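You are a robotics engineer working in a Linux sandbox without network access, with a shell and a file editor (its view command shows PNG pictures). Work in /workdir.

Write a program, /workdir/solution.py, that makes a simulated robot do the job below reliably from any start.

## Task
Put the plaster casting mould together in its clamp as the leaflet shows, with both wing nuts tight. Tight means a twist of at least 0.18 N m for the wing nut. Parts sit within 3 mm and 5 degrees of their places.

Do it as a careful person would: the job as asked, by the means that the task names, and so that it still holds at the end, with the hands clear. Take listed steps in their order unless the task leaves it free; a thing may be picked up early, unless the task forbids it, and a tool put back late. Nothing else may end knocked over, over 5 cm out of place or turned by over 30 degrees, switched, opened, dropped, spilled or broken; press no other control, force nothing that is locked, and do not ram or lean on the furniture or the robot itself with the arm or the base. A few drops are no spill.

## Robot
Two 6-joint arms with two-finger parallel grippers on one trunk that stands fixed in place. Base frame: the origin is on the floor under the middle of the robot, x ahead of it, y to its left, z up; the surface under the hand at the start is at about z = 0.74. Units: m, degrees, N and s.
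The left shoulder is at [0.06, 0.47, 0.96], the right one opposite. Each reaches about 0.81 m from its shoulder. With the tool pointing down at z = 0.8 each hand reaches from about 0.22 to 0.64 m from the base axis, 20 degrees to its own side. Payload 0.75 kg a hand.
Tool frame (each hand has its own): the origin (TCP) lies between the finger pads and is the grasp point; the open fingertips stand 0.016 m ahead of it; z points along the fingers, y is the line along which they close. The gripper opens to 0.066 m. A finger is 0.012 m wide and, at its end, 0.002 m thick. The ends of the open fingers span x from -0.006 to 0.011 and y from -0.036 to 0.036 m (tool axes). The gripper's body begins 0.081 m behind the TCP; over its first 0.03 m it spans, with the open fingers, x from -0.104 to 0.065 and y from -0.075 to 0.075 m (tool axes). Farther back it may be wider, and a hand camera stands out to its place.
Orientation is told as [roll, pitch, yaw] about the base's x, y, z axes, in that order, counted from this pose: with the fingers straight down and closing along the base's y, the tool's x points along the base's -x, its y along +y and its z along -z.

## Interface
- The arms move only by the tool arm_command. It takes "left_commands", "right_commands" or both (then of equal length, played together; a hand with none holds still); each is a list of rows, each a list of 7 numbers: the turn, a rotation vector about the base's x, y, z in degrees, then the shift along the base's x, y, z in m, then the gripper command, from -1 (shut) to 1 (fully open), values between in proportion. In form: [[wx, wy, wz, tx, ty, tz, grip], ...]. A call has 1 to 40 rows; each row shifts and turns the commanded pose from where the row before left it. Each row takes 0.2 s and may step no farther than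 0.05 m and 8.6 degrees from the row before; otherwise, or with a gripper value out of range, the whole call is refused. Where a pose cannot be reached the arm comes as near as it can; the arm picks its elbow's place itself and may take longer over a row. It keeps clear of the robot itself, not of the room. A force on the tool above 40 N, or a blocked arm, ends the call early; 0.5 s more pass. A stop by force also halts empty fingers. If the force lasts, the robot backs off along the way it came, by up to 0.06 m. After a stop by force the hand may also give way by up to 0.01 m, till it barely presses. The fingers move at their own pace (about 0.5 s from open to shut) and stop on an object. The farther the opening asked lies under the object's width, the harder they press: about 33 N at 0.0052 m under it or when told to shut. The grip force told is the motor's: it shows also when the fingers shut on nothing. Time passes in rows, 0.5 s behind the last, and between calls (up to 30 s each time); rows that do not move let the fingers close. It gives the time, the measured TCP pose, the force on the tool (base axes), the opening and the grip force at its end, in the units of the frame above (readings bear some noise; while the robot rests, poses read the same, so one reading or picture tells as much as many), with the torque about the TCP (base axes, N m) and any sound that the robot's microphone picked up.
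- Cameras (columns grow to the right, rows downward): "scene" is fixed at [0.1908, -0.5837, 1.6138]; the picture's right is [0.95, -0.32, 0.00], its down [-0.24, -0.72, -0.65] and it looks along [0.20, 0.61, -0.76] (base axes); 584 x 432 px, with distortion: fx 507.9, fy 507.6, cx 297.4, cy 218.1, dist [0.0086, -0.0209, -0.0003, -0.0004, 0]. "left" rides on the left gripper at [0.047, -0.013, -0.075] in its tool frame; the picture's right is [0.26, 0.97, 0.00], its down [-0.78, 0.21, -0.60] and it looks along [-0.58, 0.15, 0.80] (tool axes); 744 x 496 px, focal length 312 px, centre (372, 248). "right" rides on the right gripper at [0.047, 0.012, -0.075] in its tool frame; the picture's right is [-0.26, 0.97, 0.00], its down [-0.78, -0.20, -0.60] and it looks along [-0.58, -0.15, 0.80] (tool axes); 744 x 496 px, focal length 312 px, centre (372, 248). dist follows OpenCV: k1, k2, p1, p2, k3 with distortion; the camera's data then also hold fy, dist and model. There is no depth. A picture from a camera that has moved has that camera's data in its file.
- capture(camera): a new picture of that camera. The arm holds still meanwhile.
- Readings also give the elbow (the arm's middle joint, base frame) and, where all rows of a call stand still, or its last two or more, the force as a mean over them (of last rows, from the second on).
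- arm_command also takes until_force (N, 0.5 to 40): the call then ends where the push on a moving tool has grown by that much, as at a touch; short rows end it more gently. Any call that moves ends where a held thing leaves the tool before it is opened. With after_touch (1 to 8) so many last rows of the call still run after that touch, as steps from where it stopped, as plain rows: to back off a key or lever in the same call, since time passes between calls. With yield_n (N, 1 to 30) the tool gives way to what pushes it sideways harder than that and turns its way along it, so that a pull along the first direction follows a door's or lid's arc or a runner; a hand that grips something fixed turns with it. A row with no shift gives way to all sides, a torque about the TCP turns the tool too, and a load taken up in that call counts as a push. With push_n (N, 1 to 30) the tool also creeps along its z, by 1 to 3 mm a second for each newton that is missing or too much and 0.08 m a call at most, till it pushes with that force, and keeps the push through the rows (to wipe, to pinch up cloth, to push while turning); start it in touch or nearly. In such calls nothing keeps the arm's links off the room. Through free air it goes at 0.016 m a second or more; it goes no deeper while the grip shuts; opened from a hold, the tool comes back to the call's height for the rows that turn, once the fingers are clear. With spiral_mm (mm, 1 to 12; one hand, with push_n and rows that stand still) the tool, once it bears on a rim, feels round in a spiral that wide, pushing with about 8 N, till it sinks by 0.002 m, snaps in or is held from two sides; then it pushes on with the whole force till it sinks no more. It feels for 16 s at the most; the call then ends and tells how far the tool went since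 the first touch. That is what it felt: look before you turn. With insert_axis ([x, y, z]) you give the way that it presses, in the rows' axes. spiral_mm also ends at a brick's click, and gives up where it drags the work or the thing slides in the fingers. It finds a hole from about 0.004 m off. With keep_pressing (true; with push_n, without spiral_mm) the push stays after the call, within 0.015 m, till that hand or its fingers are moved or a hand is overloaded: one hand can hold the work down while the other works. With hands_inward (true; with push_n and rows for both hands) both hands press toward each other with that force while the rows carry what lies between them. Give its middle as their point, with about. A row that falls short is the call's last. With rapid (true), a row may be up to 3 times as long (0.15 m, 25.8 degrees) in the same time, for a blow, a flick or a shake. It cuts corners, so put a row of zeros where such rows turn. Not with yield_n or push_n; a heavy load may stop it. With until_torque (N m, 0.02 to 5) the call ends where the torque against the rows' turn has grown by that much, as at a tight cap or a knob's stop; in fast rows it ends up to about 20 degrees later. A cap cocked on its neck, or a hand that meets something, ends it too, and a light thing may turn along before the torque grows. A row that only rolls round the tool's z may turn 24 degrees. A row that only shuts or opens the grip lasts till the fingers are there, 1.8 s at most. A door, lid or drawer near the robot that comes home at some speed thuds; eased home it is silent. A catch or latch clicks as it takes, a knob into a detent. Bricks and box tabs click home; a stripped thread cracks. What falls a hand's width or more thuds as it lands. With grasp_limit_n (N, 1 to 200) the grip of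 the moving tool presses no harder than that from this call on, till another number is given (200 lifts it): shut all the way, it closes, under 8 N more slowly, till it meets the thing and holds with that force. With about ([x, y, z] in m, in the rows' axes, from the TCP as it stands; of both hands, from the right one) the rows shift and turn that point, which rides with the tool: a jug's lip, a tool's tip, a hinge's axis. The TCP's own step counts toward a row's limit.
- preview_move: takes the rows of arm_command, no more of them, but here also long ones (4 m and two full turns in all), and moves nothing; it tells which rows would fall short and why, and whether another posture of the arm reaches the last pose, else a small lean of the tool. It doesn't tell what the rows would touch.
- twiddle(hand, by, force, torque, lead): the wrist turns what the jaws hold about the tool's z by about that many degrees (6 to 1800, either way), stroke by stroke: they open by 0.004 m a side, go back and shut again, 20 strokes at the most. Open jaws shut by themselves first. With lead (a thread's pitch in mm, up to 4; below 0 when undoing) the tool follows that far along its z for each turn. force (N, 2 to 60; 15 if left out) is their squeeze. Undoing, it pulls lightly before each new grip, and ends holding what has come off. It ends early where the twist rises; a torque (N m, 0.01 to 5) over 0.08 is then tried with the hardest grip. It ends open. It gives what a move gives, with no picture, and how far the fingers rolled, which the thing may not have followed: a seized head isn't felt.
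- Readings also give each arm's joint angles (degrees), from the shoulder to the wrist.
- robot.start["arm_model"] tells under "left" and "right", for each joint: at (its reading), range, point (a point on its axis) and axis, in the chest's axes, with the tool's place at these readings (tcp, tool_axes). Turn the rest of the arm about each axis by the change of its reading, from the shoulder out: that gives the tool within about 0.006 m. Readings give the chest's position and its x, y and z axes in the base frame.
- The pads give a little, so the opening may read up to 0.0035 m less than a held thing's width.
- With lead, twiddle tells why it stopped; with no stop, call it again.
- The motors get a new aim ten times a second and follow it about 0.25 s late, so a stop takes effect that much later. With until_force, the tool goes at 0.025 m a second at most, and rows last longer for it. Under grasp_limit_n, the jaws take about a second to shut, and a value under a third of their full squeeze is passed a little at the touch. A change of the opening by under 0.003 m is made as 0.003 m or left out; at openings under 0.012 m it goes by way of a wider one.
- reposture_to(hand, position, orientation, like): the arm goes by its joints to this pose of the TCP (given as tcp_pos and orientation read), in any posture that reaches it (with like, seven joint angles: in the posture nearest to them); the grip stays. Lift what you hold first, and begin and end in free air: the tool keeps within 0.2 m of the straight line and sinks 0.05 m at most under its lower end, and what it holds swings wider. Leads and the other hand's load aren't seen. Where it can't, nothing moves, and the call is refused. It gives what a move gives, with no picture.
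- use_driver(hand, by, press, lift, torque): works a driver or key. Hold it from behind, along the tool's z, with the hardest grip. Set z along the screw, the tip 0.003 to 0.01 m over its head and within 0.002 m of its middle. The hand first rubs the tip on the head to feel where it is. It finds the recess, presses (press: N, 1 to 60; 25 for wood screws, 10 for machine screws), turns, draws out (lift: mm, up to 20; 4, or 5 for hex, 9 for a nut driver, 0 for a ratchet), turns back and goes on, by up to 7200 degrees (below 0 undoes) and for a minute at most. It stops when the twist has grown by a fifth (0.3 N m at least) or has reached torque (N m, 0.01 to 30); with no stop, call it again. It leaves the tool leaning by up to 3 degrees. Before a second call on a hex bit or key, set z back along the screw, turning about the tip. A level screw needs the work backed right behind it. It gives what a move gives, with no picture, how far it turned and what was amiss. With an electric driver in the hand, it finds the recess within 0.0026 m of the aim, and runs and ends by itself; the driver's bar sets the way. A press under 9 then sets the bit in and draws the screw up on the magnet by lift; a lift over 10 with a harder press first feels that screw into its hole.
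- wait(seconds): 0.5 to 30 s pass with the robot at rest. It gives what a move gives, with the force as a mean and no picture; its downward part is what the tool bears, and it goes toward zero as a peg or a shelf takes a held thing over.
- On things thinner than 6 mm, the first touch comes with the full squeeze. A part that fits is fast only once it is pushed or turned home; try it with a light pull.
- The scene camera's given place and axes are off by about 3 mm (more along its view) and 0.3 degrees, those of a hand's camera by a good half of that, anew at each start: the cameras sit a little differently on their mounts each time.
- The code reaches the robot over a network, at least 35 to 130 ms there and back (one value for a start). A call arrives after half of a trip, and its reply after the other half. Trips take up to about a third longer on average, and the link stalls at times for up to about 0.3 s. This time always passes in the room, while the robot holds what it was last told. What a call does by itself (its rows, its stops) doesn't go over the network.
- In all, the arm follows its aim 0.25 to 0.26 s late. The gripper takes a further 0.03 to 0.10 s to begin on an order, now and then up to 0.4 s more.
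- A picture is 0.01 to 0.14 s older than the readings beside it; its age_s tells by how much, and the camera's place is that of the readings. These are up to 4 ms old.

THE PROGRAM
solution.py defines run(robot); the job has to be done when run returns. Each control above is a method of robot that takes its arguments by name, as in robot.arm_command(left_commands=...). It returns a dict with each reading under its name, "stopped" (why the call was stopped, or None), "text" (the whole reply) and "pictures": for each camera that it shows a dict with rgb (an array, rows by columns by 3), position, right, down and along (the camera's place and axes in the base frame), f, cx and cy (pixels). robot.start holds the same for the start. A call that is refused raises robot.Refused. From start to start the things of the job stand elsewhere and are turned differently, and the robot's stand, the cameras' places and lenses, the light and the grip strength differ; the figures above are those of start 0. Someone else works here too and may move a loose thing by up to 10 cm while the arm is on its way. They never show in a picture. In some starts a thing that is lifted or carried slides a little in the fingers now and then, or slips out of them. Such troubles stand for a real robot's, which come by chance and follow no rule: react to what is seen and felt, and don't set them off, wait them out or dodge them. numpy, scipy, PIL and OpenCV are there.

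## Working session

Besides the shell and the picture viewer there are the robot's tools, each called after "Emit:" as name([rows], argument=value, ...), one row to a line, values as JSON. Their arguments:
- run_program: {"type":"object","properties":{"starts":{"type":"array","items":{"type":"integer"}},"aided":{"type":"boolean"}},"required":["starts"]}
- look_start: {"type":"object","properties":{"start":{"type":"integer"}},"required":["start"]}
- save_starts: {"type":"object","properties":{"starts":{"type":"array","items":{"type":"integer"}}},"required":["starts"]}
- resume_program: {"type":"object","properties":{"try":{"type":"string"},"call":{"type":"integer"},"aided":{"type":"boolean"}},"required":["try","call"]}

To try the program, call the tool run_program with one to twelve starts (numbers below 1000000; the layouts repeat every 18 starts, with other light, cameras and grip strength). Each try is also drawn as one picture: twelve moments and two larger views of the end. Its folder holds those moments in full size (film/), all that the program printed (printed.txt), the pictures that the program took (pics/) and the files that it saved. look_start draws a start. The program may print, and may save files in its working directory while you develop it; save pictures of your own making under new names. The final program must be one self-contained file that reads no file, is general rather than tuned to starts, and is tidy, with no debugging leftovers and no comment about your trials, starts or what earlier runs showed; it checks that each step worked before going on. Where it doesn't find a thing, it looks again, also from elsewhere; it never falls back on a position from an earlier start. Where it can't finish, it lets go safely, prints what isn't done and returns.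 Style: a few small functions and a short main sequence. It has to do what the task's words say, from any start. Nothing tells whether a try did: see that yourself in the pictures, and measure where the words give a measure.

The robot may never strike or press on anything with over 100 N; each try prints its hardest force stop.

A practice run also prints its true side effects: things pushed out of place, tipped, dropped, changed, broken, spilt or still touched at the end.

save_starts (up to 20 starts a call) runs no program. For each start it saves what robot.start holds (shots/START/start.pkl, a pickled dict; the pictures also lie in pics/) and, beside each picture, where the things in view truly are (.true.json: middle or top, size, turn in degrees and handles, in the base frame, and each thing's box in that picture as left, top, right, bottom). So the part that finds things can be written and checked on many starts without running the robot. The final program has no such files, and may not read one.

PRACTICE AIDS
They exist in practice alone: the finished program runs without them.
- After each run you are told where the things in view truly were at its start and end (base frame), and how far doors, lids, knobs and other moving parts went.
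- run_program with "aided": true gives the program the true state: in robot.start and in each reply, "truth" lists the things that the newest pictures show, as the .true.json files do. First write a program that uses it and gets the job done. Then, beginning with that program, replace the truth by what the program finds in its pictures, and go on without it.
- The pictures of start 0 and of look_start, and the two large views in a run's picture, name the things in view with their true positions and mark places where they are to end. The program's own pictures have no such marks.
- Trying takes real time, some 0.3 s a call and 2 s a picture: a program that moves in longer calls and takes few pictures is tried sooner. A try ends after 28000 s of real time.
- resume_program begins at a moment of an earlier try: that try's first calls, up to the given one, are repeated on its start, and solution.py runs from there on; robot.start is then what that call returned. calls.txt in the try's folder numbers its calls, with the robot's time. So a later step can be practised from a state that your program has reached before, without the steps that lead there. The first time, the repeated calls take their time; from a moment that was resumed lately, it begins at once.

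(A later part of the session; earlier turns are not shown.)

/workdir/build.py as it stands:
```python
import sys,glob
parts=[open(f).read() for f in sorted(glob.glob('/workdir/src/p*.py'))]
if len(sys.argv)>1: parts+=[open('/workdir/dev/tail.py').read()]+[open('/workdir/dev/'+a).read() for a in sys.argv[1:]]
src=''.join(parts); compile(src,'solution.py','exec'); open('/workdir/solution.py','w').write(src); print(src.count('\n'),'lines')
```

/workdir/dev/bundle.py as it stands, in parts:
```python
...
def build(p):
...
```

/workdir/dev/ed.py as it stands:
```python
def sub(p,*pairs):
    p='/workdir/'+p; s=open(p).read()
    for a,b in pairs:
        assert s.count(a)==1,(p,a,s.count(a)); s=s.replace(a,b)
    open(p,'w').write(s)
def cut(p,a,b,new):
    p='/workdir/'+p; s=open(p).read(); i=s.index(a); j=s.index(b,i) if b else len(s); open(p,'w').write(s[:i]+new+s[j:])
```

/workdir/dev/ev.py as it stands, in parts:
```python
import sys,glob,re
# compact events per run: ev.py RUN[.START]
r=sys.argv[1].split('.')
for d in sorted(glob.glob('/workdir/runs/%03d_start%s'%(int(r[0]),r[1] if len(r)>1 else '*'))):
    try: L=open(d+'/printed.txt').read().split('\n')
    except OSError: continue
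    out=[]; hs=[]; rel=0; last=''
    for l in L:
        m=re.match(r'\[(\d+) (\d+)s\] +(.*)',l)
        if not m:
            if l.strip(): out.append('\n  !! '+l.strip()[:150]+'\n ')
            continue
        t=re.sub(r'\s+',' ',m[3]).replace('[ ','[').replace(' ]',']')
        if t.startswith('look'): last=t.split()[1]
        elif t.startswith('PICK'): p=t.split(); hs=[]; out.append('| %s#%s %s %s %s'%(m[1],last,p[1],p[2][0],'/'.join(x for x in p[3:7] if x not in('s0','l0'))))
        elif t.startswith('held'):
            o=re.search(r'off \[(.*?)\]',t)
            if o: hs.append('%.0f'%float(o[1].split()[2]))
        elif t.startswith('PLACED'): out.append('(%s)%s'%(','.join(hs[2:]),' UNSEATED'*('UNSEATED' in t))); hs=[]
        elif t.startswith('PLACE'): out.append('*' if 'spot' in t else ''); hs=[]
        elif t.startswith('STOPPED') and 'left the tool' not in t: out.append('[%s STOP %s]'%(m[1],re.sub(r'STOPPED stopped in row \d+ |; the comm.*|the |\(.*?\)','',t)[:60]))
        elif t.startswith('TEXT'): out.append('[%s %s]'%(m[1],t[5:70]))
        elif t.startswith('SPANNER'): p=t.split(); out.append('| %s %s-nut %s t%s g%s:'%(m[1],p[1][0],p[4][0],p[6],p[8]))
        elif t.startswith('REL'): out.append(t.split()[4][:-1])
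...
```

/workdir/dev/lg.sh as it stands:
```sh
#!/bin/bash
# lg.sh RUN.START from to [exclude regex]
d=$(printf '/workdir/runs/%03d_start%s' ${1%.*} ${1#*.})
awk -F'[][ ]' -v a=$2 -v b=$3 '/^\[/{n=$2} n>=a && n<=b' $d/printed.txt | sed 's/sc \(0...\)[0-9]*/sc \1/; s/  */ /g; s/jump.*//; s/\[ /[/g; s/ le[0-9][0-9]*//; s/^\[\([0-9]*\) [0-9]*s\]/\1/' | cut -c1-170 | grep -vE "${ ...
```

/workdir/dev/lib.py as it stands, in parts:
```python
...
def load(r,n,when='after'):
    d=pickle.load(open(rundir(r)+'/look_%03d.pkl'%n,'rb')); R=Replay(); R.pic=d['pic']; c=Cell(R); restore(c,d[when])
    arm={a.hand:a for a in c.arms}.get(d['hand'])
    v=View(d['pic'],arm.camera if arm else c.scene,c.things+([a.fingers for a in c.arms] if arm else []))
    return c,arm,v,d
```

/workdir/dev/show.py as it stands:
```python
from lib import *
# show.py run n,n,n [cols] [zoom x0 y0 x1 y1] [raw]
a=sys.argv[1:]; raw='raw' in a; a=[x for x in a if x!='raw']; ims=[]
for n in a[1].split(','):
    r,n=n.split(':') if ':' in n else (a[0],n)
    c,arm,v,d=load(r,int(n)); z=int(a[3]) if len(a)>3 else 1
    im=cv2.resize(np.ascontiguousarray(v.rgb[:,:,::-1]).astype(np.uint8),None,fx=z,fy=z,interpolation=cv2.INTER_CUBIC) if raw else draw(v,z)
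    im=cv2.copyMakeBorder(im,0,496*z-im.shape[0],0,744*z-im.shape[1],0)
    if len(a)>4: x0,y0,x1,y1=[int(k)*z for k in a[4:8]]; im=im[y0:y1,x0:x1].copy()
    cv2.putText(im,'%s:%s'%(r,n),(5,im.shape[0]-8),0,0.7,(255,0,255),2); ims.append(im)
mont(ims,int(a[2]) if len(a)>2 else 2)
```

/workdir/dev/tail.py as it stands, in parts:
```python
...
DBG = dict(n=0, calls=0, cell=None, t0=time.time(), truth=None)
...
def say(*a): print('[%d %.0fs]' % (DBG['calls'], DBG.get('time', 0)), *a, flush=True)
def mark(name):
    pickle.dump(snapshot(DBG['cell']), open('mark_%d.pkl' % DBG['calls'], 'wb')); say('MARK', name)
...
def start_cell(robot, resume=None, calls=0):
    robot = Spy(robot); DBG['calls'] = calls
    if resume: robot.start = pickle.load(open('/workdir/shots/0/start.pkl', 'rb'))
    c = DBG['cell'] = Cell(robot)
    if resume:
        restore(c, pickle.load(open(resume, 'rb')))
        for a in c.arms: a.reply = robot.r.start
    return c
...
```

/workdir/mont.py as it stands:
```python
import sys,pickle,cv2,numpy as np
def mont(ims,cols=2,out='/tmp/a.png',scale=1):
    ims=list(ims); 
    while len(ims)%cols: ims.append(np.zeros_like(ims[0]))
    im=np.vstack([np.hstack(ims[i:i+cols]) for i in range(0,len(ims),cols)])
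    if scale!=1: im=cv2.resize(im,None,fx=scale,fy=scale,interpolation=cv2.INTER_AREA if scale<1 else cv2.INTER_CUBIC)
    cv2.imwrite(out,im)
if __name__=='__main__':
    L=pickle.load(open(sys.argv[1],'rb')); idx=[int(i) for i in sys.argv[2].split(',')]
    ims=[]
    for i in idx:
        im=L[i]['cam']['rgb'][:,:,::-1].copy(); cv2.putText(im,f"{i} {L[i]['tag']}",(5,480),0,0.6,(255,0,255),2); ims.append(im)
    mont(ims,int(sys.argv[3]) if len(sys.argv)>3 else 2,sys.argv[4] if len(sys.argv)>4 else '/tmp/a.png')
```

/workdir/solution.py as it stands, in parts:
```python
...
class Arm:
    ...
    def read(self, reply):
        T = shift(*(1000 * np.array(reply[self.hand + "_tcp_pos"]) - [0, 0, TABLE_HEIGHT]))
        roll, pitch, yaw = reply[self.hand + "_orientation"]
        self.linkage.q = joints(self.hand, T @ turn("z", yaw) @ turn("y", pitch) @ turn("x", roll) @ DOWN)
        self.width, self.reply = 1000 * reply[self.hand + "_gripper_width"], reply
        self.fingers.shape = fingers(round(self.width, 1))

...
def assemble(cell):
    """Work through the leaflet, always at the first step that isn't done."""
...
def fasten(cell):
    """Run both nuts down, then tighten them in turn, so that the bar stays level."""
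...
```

```bash
cd /workdir/dev; python ev.py 52
```

```text
== 052_start72 survey 18 | 31#10 foot l t25/w42 (8,-0) | 66#23 side r t-15/w16 
     66#23 DROP side tool at [330. -57. 161.] 
  !! Trying again, since the side has slipped out of the hand.
  | 84#28 side r t15/w16 
     84#28 DROP side tool at [466. -217. 243.] [85 heard: thud] 
  !! Trying again, since the side has slipped out of the hand.
  | 102#33 side r t40/w16 * 
     102#33 DROP side tool at [541. -242. 166.] [103 heard: thud] 
  !! Trying again, since the side has slipped out of the hand.
  | 150#49 side l t30/l15/w16 * () | 173#55 side r t-15/w16 (4,1) 
  !! Traceback (most recent call last):
  
  !! File "solution.py", line 1848, in run
  
  !! try: _run(Spy(robot))
  
  !! ~~~~^^^^^^^^^^^^
  
  !! File "solution.py", line 1742, in run
  
  !! assemble(cell)
  
  !! ~~~~~~~~^^^^^^
  
  !! File "solution.py", line 1884, in assemble_part
  
  !! _assemble(cell); raise Trouble('HARNESS DONE')
  
  !! ~~~~~~~~~^^^^^^
  
  !! File "solution.py", line 1488, in assemble
  
  !! elif not any(rescue(cell, thing) for thing in sorted(found, key=standing.__contains__)):
  
  !! ~~~^^^^^^^^^^^^^^^^^^^^^^^^^^^^^^^^^^^^^^^^^^^^^^^^^^^^^^^^^^^^^^^^^^^^^^^^^^^
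  
  !! File "solution.py", line 1488, in <genexpr>
  
  !! elif not any(rescue(cell, thing) for thing in sorted(found, key=standing.__contains__)):
  
  !! ~~~~~~^^^^^^^^^^^^^
  
  !! File "solution.py", line 1834, in rescue
  
  !! say('RESCUE',lie(c,th)); ok=_rescue(c,th); say('RESCUED',ok,'' if th.anchor is None else lie(c,th)); mark('rescued'); return ok
  
  !! ~~~^^^^^^
  
  !! File "solution.py", line 1831, in lie
  
  !! return '%s%s at %s %s r %.0f dir %.0f'%(th.kind,' LOST'*th.lost,m.round(),'up' if not tipped(P) else 'back' if P[2,1]<0 else 'ridge',norm((m-S)[:2]),(
  
  !! ~~~~~~~^~~~~~~~
  
  !! TypeError: can't multiply sequence by non-int of type 'numpy.bool'
  real 678 cpu 254
== 052_start75 survey 18 | 29#10 foot l t5/w42 * () | 53#16 foot r t-35/w42 (3,1) | 85#29 side r t30/l5/w16 
     85#29 DROP side tool at [539. -150. 242.] [86 heard: thud] 
  !! Trying again, since the side has slipped out of the hand.
  | 103#35 side r t-35/l-5/w16 
     103#35 DROP side tool at [658. -182. 113.] 
  !! Trying again, since the side has slipped out of the hand.
  
  !! Trying again, since the side is not where it was.
  
     110#37 RESCUE side at [709. -261. 14.] back r 682 dir 118 
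     123#39 ROLL right cost 1.2 opening 58 tool z [46. 3. -89.] 
  !! Traceback (most recent call last):
  
  !! File "solution.py", line 1848, in run
  
  !! try: _run(Spy(robot))
  
  !! ~~~~^^^^^^^^^^^^
  
  !! File "solution.py", line 1742, in run
  
  !! assemble(cell)
  
  !! ~~~~~~~~^^^^^^
  
  !! File "solution.py", line 1884, in assemble_part
  
  !! _assemble(cell); raise Trouble('HARNESS DONE')
  
  !! ~~~~~~~~~^^^^^^
  
  !! File "solution.py", line 1488, in assemble
  
  !! elif not any(rescue(cell, thing) for thing in sorted(found, key=standing.__contains__)):
  
  !! ~~~^^^^^^^^^^^^^^^^^^^^^^^^^^^^^^^^^^^^^^^^^^^^^^^^^^^^^^^^^^^^^^^^^^^^^^^^^^^
  
  !! File "solution.py", line 1488, in <genexpr>
  
  !! elif not any(rescue(cell, thing) for thing in sorted(found, key=standing.__contains__)):
  
  !! ~~~~~~^^^^^^^^^^^^^
  
  !! File "solution.py", line 1834, in rescue
  
  !! say('RESCUE',lie(c,th)); ok=_rescue(c,th); say('RESCUED',ok,'' if th.anchor is None else lie(c,th)); mark('rescued'); return ok
  
  !! ~~~^^^^^^
  
  !! File "solution.py", line 1831, in lie
  
  !! return '%s%s at %s %s r %.0f dir %.0f'%(th.kind,' LOST'*th.lost,m.round(),'up' if not tipped(P) else 'back' if P[2,1]<0 else 'ridge',norm((m-S)[:2]),(
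  
  !! ~~~~~~~^~~~~~~~
  
  !! TypeError: can't multiply sequence by non-int of type 'numpy.bool'
  real 368 cpu 127
== 052_start76 survey 18 | 29#10 nut l t-40/s6/w4 * () | 47#16 foot l t5/w42 (-0) | 76#27 side l t-15/w16 (1) | 103#38 side l t10/w16 (0) | 130#49 side r t10/w16 * 
     130#49 DROP side tool at [372. -78. 127.] 
  !! Trying again, since the side has slipped out of the hand.
  | 147#54 side r t-20/w16 * () | 170#60 side l t-5/w16 
     170#60 DROP side tool at [441. 149. 244.] [171 heard: thud] 
  !! Trying again, since the side has slipped out of the hand.
  
  !! Traceback (most recent call last):
  
  !! File "solution.py", line 1848, in run
  
  !! try: _run(Spy(robot))
  
  !! ~~~~^^^^^^^^^^^^
  
  !! File "solution.py", line 1742, in run
  
  !! assemble(cell)
  
  !! ~~~~~~~~^^^^^^
  
  !! File "solution.py", line 1884, in assemble_part
  
  !! _assemble(cell); raise Trouble('HARNESS DONE')
  
  !! ~~~~~~~~~^^^^^^
  
  !! File "solution.py", line 1488, in assemble
  
  !! elif not any(rescue(cell, thing) for thing in sorted(found, key=standing.__contains__)):
  
  !! ~~~^^^^^^^^^^^^^^^^^^^^^^^^^^^^^^^^^^^^^^^^^^^^^^^^^^^^^^^^^^^^^^^^^^^^^^^^^^^
  
  !! File "solution.py", line 1488, in <genexpr>
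  
  !! elif not any(rescue(cell, thing) for thing in sorted(found, key=standing.__contains__)):
  
  !! ~~~~~~^^^^^^^^^^^^^
  
  !! File "solution.py", line 1834, in rescue
  
  !! say('RESCUE',lie(c,th)); ok=_rescue(c,th); say('RESCUED',ok,'' if th.anchor is None else lie(c,th)); mark('rescued'); return ok
  
  !! ~~~^^^^^^
  
  !! File "solution.py", line 1831, in lie
  
  !! return '%s%s at %s %s r %.0f dir %.0f'%(th.kind,' LOST'*th.lost,m.round(),'up' if not tipped(P) else 'back' if P[2,1]<0 else 'ridge',norm((m-S)[:2]),(
  
  !! ~~~~~~~^~~~~~~~
  
  !! TypeError: can't multiply sequence by non-int of type 'numpy.bool'
  real 462 cpu 134
== 052_start81 survey 18 | 28#10 foot r t-5/w42 (3,-0) | 61#23 side r t-15/w16 
     61#23 DROP side tool at [558. -138. 109.] 
  !! Trying again, since the side has slipped out of the hand.
  | 79#29 side r t-15/w16 
     79#29 DROP side tool at [428. -304. 260.] [80 heard: thud] 
  !! Trying again, since the side has slipped out of the hand.
  | 150#59 side r t-15/w16 
     150#59 DROP side tool at [386. -135. 166.] 
  !! Trying again, since the side has slipped out of the hand.
  
     158#62 RESCUE side at [339. -100. 13.] ridge r 463 dir 215 
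     168#64 ROLL right cost 0.5 opening 66 tool z [1. 33. -95.] 
  !! Traceback (most recent call last):
  
  !! File "solution.py", line 1848, in run
  
  !! try: _run(Spy(robot))
  
  !! ~~~~^^^^^^^^^^^^
  
  !! File "solution.py", line 1742, in run
  
  !! assemble(cell)
  
  !! ~~~~~~~~^^^^^^
  
  !! File "solution.py", line 1884, in assemble_part
  
  !! _assemble(cell); raise Trouble('HARNESS DONE')
  
  !! ~~~~~~~~~^^^^^^
  
  !! File "solution.py", line 1488, in assemble
  
  !! elif not any(rescue(cell, thing) for thing in sorted(found, key=standing.__contains__)):
  
  !! ~~~^^^^^^^^^^^^^^^^^^^^^^^^^^^^^^^^^^^^^^^^^^^^^^^^^^^^^^^^^^^^^^^^^^^^^^^^^^^
  
  !! File "solution.py", line 1488, in <genexpr>
  
  !! elif not any(rescue(cell, thing) for thing in sorted(found, key=standing.__contains__)):
  
  !! ~~~~~~^^^^^^^^^^^^^
  
  !! File "solution.py", line 1834, in rescue
  
  !! say('RESCUE',lie(c,th)); ok=_rescue(c,th); say('RESCUED',ok,'' if th.anchor is None else lie(c,th)); mark('rescued'); return ok
  
  !! ~~~^^^^^^
  
  !! File "solution.py", line 1831, in lie
  
  !! return '%s%s at %s %s r %.0f dir %.0f'%(th.kind,' LOST'*th.lost,m.round(),'up' if not tipped(P) else 'back' if P[2,1]<0 else 'ridge',norm((m-S)[:2]),(
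  
  !! ~~~~~~~^~~~~~~~
  
  !! TypeError: can't multiply sequence by non-int of type 'numpy.bool'
  real 776 cpu 367
```

```bash
cd /workdir/dev; python - <<'E'
from ed import *
sub('dev/tail.py',("' LOST'*th.lost","' LOST'*bool(th.lost)"))
open('/workdir/build.py','w').write('''import sys,glob
parts=[open(f).read() for f in sorted(glob.glob('/workdir/src/p*.py'))]
RESUME="""
def run(robot):
    c=start_cell(robot,'/workdir/runs/%s/mark_%s.pkl',%s)
    for a in c.arms:
        a.read(robot.start); a.command=a.linkage.q; a.in_step=False
    try:
        try: assemble(c); fasten(c); print('The mould is together.')
        except Trouble as e: print('Stopped:',e)
    except Exception: print(traceback.format_exc())
    mark('end'); say('real %%.0f cpu %%.0f' %% (time.time() - DBG['t0'], time.process_time())); print(' '*2500)
"""
def piece(a):
    if a[0]=='@': r,n=a[1:].split(':'); return RESUME%(r,n,n)
    if '=' in a: return '\\n'+a+'\\n'
    return open('/workdir/dev/'+a).read()
if len(sys.argv)>1: parts+=[open('/workdir/dev/tail.py').read()]+[piece(a) for a in sys.argv[1:]]
src=''.join(parts); compile(src,'solution.py','exec'); open('/workdir/solution.py','w').write(src); print(src.count('\\n'),'lines')
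''')
s=open('/workdir/dev/ev.py').read().replace("if l.strip(): out.append","if l.strip() and not l.strip().startswith(('~','^')): out.append"); open('/workdir/dev/ev.py','w').write(s)
E
python show.py 52.72 55 1 >/dev/null; cd ..; ls runs/052_start7*/mark* runs/052_start81/mark*; python build.py drop.py "DROP['p']=0" @052_start76:176
```

```text
runs/052_start72/mark_162.pkl
runs/052_start72/mark_18.pkl
runs/052_start72/mark_194.pkl
runs/052_start72/mark_55.pkl
runs/052_start75/mark_125.pkl
runs/052_start75/mark_18.pkl
runs/052_start75/mark_41.pkl
runs/052_start75/mark_73.pkl
runs/052_start76/mark_120.pkl
runs/052_start76/mark_159.pkl
runs/052_start76/mark_176.pkl
runs/052_start76/mark_18.pkl
runs/052_start76/mark_39.pkl
runs/052_start76/mark_65.pkl
runs/052_start76/mark_92.pkl
runs/052_start81/mark_174.pkl
runs/052_start81/mark_18.pkl
runs/052_start81/mark_49.pkl
1886 lines
```

Emit:
resume_program(try="052_start76", call=176, aided=true)

```text
start 76: the program ran to its end; ended at 579 s after 113 calls; force stops 0; side effects: none; picture: runs/053_start76/film.png
truly, at the start (base frame, m): mould foot middle [0.351, 0.371, 0.754], turned -149.0 degrees; mould side middle [0.571, -0.103, 0.775], turned 55.0 degrees; mould side middle [0.397, 0.222, 0.775], turned -6.0 degrees; mould side middle [0.486, 0.025, 0.775], turned 168.0 degrees; mould side middle [0.385, -0.091, 0.775], turned 62.0 degrees; pouring collar middle [0.39, 0.63, 0.751], turned -61.0 degrees; clamp bar middle [0.683, 0.358, 0.746], turned 83.0 degrees; wing nut middle [0.692, 0.111, 0.75], turned 162.0 degrees; wing nut middle [0.405, 0.107, 0.75], turned 135.0 degrees
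truly, at the end (base frame, m): mould foot middle [0.536, 0.25, 0.772], turned 180.0 degrees; mould side middle [0.506, 0.249, 0.807], turned -91.0 degrees; mould side middle [0.536, 0.28, 0.807], turned 179.0 degrees; mould side middle [0.566, 0.25, 0.807], turned 90.0 degrees; mould side middle [0.536, 0.219, 0.807], turned 0.0 degrees; pouring collar middle [0.39, 0.63, 0.751], turned -61.0 degrees; clamp bar middle [0.683, 0.358, 0.746], turned 83.0 degrees; wing nut middle [0.376, 0.0, 0.75], turned -179.0 degrees; wing nut middle [0.37, 0.119, 0.747], turned -176.0 degrees; leaflet middle [0.853, 0.116, 0.873], turned -92.0 degrees
```

```bash
cd /workdir/dev; python ev.py 53; cd ..; python build.py drop.py "DROP['p']=0" @052_start75:125
```

```text
== 053_start76 
     176# RESCUE side at [460. -109. 15.] back r 539 dir 112 
     190#2 ROLL right cost 0.2 opening 58 tool z [29. -14. -95.] 
     192#3 RESCUED True side at [415. -89. 35.] up r 521 dir 283 | 202#6 side r t-5/w16 * () | 225#12 side l t5/w16 (1) 
     241#20 RESCUE side at [354. 205. 12.] ridge r 395 dir 253 
     254#22 ROLL left cost 0.3 opening 66 tool z [28. 17. -95.] 
     256#23 RESCUED True side at [316. 183. 35.] up r 385 dir 260 | 265#26 side l t5/w16 (2,0) 
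  !! Stopped: HARNESS DONE
  real 450 cpu 54
1886 lines
```

Emit:
resume_program(try="052_start75", call=125, aided=true)

```text
start 75: the program ran to its end; ended at 593 s after 157 calls; force stops 0; side effects: none; picture: runs/054_start75/film.png
truly, at the start (base frame, m): mould foot middle [0.502, 0.153, 0.754], turned -168.0 degrees; mould side middle [0.383, -0.015, 0.775], turned -22.0 degrees; mould side middle [0.393, -0.311, 0.775], turned 148.0 degrees; mould side middle [0.682, -0.22, 0.775], turned 38.0 degrees; mould side middle [0.5, -0.306, 0.775], turned -57.0 degrees; pouring collar middle [0.547, 0.311, 0.751], turned -115.0 degrees; clamp bar middle [0.67, 0.225, 0.746], turned 88.0 degrees; wing nut middle [0.709, -0.348, 0.75], turned 34.0 degrees; wing nut middle [0.609, -0.487, 0.75], turned -32.0 degrees
truly, at the end (base frame, m): mould foot middle [0.536, -0.05, 0.772], turned 180.0 degrees; mould side middle [0.536, -0.08, 0.807], turned 0.0 degrees; mould side middle [0.536, -0.019, 0.807], turned 180.0 degrees; mould side middle [0.567, -0.05, 0.807], turned 90.0 degrees; mould side middle [0.506, -0.049, 0.807], turned -90.0 degrees; pouring collar middle [0.546, 0.319, 0.751], turned -119.0 degrees; clamp bar middle [0.67, 0.225, 0.746], turned 88.0 degrees; wing nut middle [0.709, -0.348, 0.75], turned 34.0 degrees; wing nut middle [0.609, -0.487, 0.75], turned -32.0 degrees
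```

```bash
cd /workdir/dev; python ev.py 54; cd ..; python build.py drop.py "DROP['p']=0" @052_start72:194
```

```text
== 054_start75 | 137#3 side r t-35/l-5/w16 (0) 
     155#11 RESCUE side at [539. -358. 15.] back r 492 dir 323 
     168#13 ROLL right cost 0.8 opening 58 tool z [-23. 29. -93.] 
     170#14 RESCUED True side at [578. -375. 35.] up r 526 dir 140 | 180#17 side r t-35/l5/w16 (1) | 207#28 side r t-15/w16 (1) 
     223#36 RESCUE side at [451. -344. 14.] back r 411 dir 28 
     234#38 ROLL right cost 0.2 opening 58 tool z [-23. -23. -95.] 
     236#39 RESCUED True side at [478. -313. 35.] up r 446 dir 207 | 249#42 side r t15/w16 (4,-0) | 278#55 collar l t5/w24 * 
  !! Trying again, since the collar has slipped out of the hand.
  
  !! Stopped: HARNESS DONE
  real 478 cpu 84
1886 lines
```

Emit:
resume_program(try="052_start72", call=194, aided=true)

```text
start 72: the program ran to its end; ended at 1218 s after 199 calls; force stops 0; side effects: none; picture: runs/055_start72/film.png
truly, at the start (base frame, m): mould foot middle [0.335, 0.266, 0.754], turned 130.0 degrees; mould side middle [0.44, -0.287, 0.775], turned 176.0 degrees; mould side middle [0.316, -0.048, 0.775], turned -31.0 degrees; mould side middle [0.613, 0.074, 0.775], turned 25.0 degrees; mould side middle [0.619, -0.157, 0.775], turned -78.0 degrees; pouring collar middle [0.369, 0.451, 0.751], turned 80.0 degrees; clamp bar middle [0.518, 0.3, 0.746], turned 78.0 degrees; wing nut middle [0.555, -0.334, 0.75], turned -33.0 degrees; wing nut middle [0.357, -0.148, 0.75], turned 101.0 degrees
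truly, at the end (base frame, m): mould foot middle [0.486, 0.0, 0.772], turned 0.0 degrees; mould side middle [0.516, 0.0, 0.807], turned 90.0 degrees; mould side middle [0.456, 0.0, 0.807], turned -90.0 degrees; mould side middle [0.486, -0.031, 0.807], turned 0.0 degrees; mould side middle [0.683, -0.201, 0.761], turned 2.0 degrees; pouring collar middle [0.369, 0.451, 0.751], turned 80.0 degrees; clamp bar middle [0.518, 0.3, 0.746], turned 78.0 degrees; wing nut middle [0.555, -0.334, 0.75], turned -33.0 degrees; wing nut middle [0.357, -0.148, 0.75], turned 101.0 degrees
```

```bash
cd /workdir/dev; python ev.py 55; ./lg.sh 55.72 330 400 "MARK|settle" | head -50; python show.py 55.72 $(grep -c " look " ../runs/055_start72/printed.txt | awk '{print $1-25","$1-24","$1-23","$1-20}') 2
```

```text
== 055_start72 
     194# RESCUE side at [571. -157. 11.] ridge r 599 dir 109 
     207#2 SHOVE right cost 0.6 [506. -144. 1.] -> [587. -212. 1.] tilt 11 
     211#4 RESCUED True side at [613. -164. 12.] ridge r 632 dir 352 
     211#4 RESCUE side at [836. 262. 6.] ridge r 803 dir 328 
     211#4 RESCUED False side at [836. 262. 6.] ridge r 803 dir 328 
     211#4 RESCUE side at [613. -164. 12.] ridge r 632 dir 352 
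     221#6 SHOVE right cost 0.7 [602. -98. 7.] -> [644. -234. 7.] tilt 22 
     225#8 RESCUED True side at [608. -290. 12.] ridge r 577 dir 316 
     225#8 RESCUE side at [608. -290. 12.] ridge r 577 dir 316 
     236#10 SHOVE right cost 0.8 [569. -236. 7.] -> [684. -283. 7.] tilt 22 
     240#12 RESCUED True side at [628. -323. 14.] ridge r 587 dir 247 
     240#12 RESCUE side at [628. -323. 14.] ridge r 587 dir 247 
     251#14 ROLL right cost 0.1 opening 66 tool z [5. 32. -95.] 
     255#16 RESCUED True side at [627. -325. 14.] ridge r 585 dir 247 
     255#16 RESCUE side at [627. -325. 14.] ridge r 585 dir 247 
     265#18 ROLL right cost 0.1 opening 66 tool z [5. 32. -95.] 
     267#19 RESCUED True side at [623. -369. 35.] up r 572 dir 251 | 277#22 side r t0/w16 * () | 298#28 side l t-35/w16 (1) 
     316#36 RESCUE side at [282. -102. 15.] back r 430 dir 360 
     328#38 ROLL left cost 0.2 opening 58 tool z [-17. -28. -95.] 
     332#40 RESCUED True side at [305. -62. 35.] up r 476 dir 178 | 344#43 side l t-15/w16 (4,1) 
     393#64 RESCUE side at [858. 247. 7.] ridge r 828 dir 317 
     393#64 RESCUED False side at [858. 247. 7.] ridge r 828 dir 317 
  !! Stopped: the side is out of reach
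  real 1049 cpu 305
330 look 39 scene cl81 fo83 co86 ba95 si?0 si78 si89 si?32 nu63 nu?0 21.2s
332 look 40 right cl93 fo92 co91 ba98 si?0 si83 si100 si100 nu94 
332 RESCUED True side at [305. -62. 35.] up r 476 dir 178
332 PLAN side at [304.6 -62.1 35. ] left t-15 s0 l0 w16 cost 0.5 seat margin 5 0.4s
336 look 41 left cl83 fo94 si? si100 
338 look 42 left cl84 fo89 si? si100 
344 look 43 left cl93 fo64 si? si95 
344 held w 16.1 sc 0.95 [18.8 35.9 68.3 23.2 -0.7 177.5] err [-2. 1.4 0.7]
344 PICK side left t-15 s0 l0 w16 w 16.1 in hand [0.7 -0.3 -0.5 0.3 -0.1 -1.1] score 0.95
344 PLACE side right side [0. 0. 14. 0. 0. 180.] cost 0.0
348 look 44 left cl95 fo81 si? si100 si83 nu100 
349 look 45 right cl84 fo84 co99 ba96 si? si72 si91 
349 held w 16.1 sc 0.91 [18.8 35.7 68.3 23.4 -1.1 177.6] off [-12.4 -0.9 22. ] rot [0.1 -0.3 -0.4] err [-2.7 1.6 -0. ]
351 look 46 left cl90 fo24 si? si97 si83 nu82 
352 look 47 right cl85 fo84 co100 ba97 si? si73 si91 
352 held w 16.1 sc 0.91 [18.6 35.8 68.4 23.3 -1. 177.6] off [-5.5 1.2 14.5] rot [0. 0.6 0. ] err [-2.3 1.7 0.5]
357 look 48 left cl91 fo75 si? si97 si82 nu87 
358 look 49 right cl82 fo98 co100 ba95 si? si88 si91 
358 held w 16.1 sc 0.90 [18.3 35.9 68.6 22.9 -0.9 177.7] off [-0.3 1.2 3.5] rot [-0.2 0.1 0. ] err [-1.9 1.2 0.5]
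360 look 50 left cl89 fo97 si? si94 si81 nu90 
361 look 51 right cl86 fo97 co100 ba96 si? si86 si97 
361 held w 16.1 sc 0.96 [19.5 34.7 68.5 24.4 -2.6 177.5] off [1.2 0.4 0.8] rot [0.6 0.6 -0.3] err [-2.8 1.5 0.8]
364 look 52 left cl84 fo29 si? si85 si100 si91 nu81 
365 look 53 right cl91 fo98 co100 ba95 si? si82 si99 si89 
365 PLACED side off [-0.1 -0.9 0. 0. 0. -0.1] score 0.89 
368 look 54 scene cl82 fo80 co85 ba96 si?0 si97 si91 si88 nu61 nu?5 22.8s
370 look 55 left si?0 nu? 
372 look 56 left cl80 fo93 co98 ba100 si? si97 nu? 
374 look 57 left si? nu? 
377 look 58 right si? nu? 
380 look 59 left si?0 nu? 
383 look 60 right si? nu? 
386 look 61 left cl95 fo100 co97 si? nu? 
388 look 62 left si? nu? 
390 look 63 left si? nu? 
393 look 64 right cl84 fo96 si81 si77 si100 si99 nu96 nu?58 
393 RESCUE side at [858. 247. 7.] ridge r 828 dir 317
393 shoving now inf 2s
393 RESCUED False side at [858. 247. 7.] ridge r 828 dir 317
Stopped: the side is out of reach
393 real 1049 cpu 305
 
```

View /tmp/a.png

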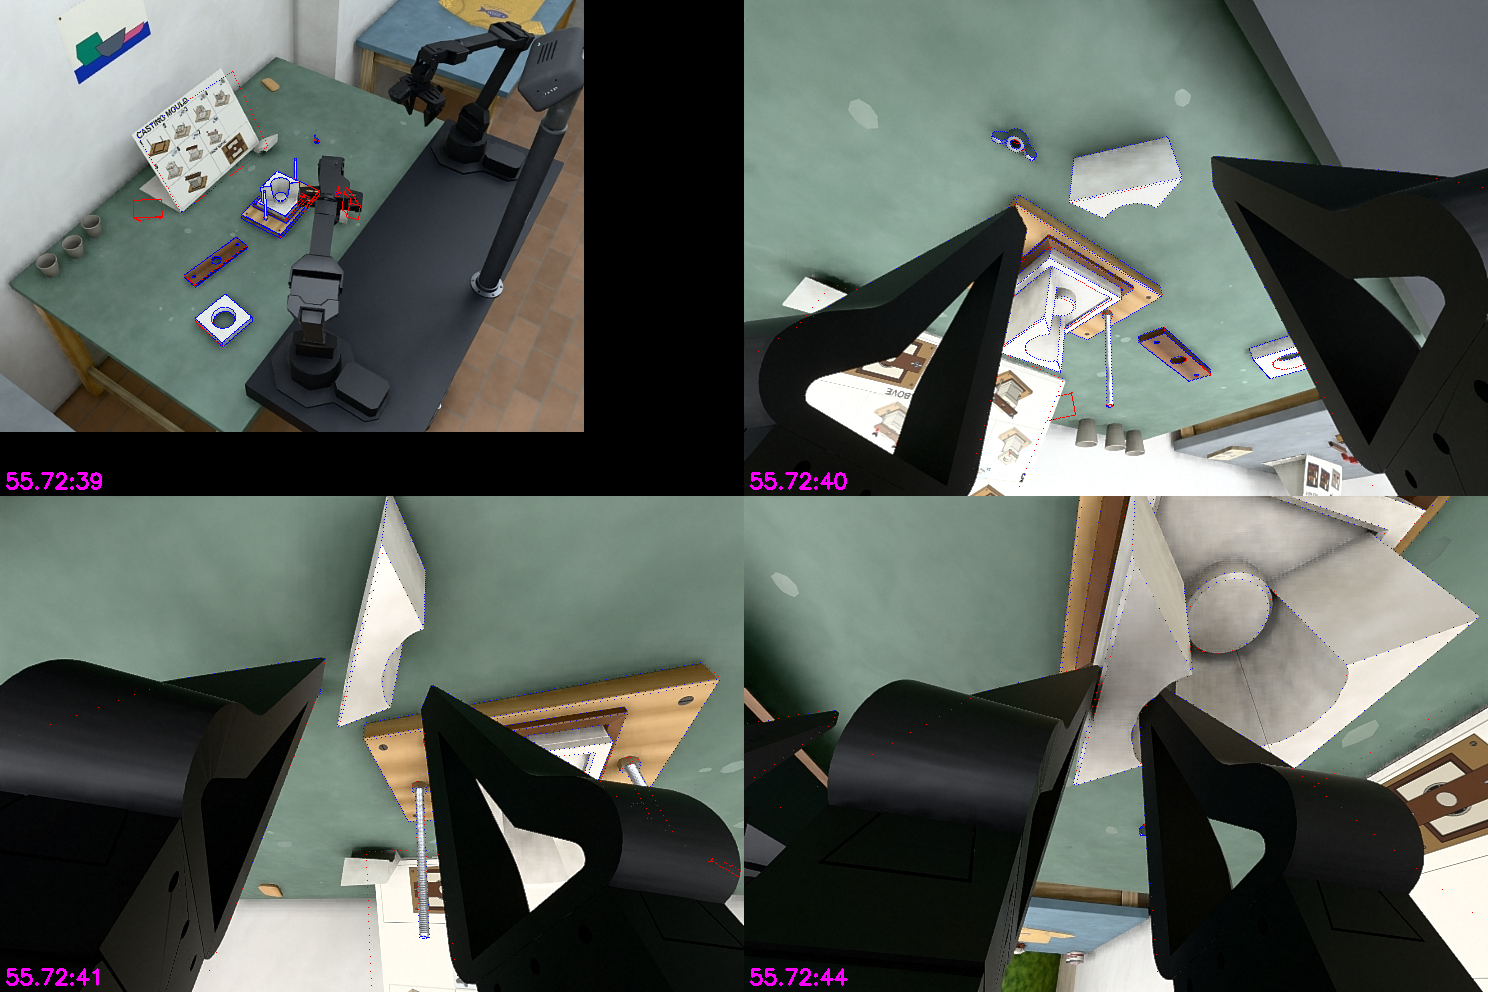

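```bash
cd /workdir/dev; cat > /tmp/x.py <<'E'
from lib import *
for r,n in (('55.72',1),('55.72',4),('55.72',14),('55.72',39),('52.81',62),('52.81',64)):
    c,arm,v,d=load(r,n)
    print(r,n,[((np.array(x['centre'])*1000-[0,0,740]).round().tolist(),x['yaw'],x['tilt']) for x in d['truth'] if 'side' in x['name']])
E
PYTHONPATH=.:$PYTHONPATH python /tmp/x.py; python show.py 55.72 1,3,5,7 2
```

```text
55.72 1 [([573.0, -158.0, 11.0], 50.0, 95), ([284.0, -103.0, 15.0], -32.0, 90), ([486.0, -29.0, 67.0], 0.0, 0), ([635.0, -201.0, 20.0], 5.0, 91)]
55.72 4 [([615.0, -165.0, 11.0], 111.0, 95), ([284.0, -103.0, 15.0], -32.0, 90), ([486.0, -29.0, 67.0], 0.0, 0), ([683.0, -198.0, 21.0], -2.0, 90)]
55.72 14 [([632.0, -324.0, 11.0], -9.0, 95), ([284.0, -103.0, 15.0], -32.0, 90), ([486.0, -29.0, 67.0], 0.0, 0), ([683.0, -201.0, 21.0], 2.0, 91)]
55.72 39 [([515.0, 0.0, 67.0], 90.0, 0), ([307.0, -64.0, 35.0], -33.0, 0), ([485.0, -30.0, 67.0], 0.0, 0), ([683.0, -201.0, 21.0], 2.0, 91)]
52.81 62 [([337.0, -100.0, 11.0], -1.0, 95), ([440.0, -441.0, 15.0], 22.0, 90), ([386.0, -463.0, 26.0], -65.0, 111), ([609.0, -159.0, 15.0], 91.0, 90)]
52.81 64 [([337.0, -100.0, 11.0], -1.0, 95), ([440.0, -441.0, 15.0], 22.0, 90), ([386.0, -463.0, 26.0], -65.0, 111), ([609.0, -159.0, 15.0], 91.0, 90)]
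```

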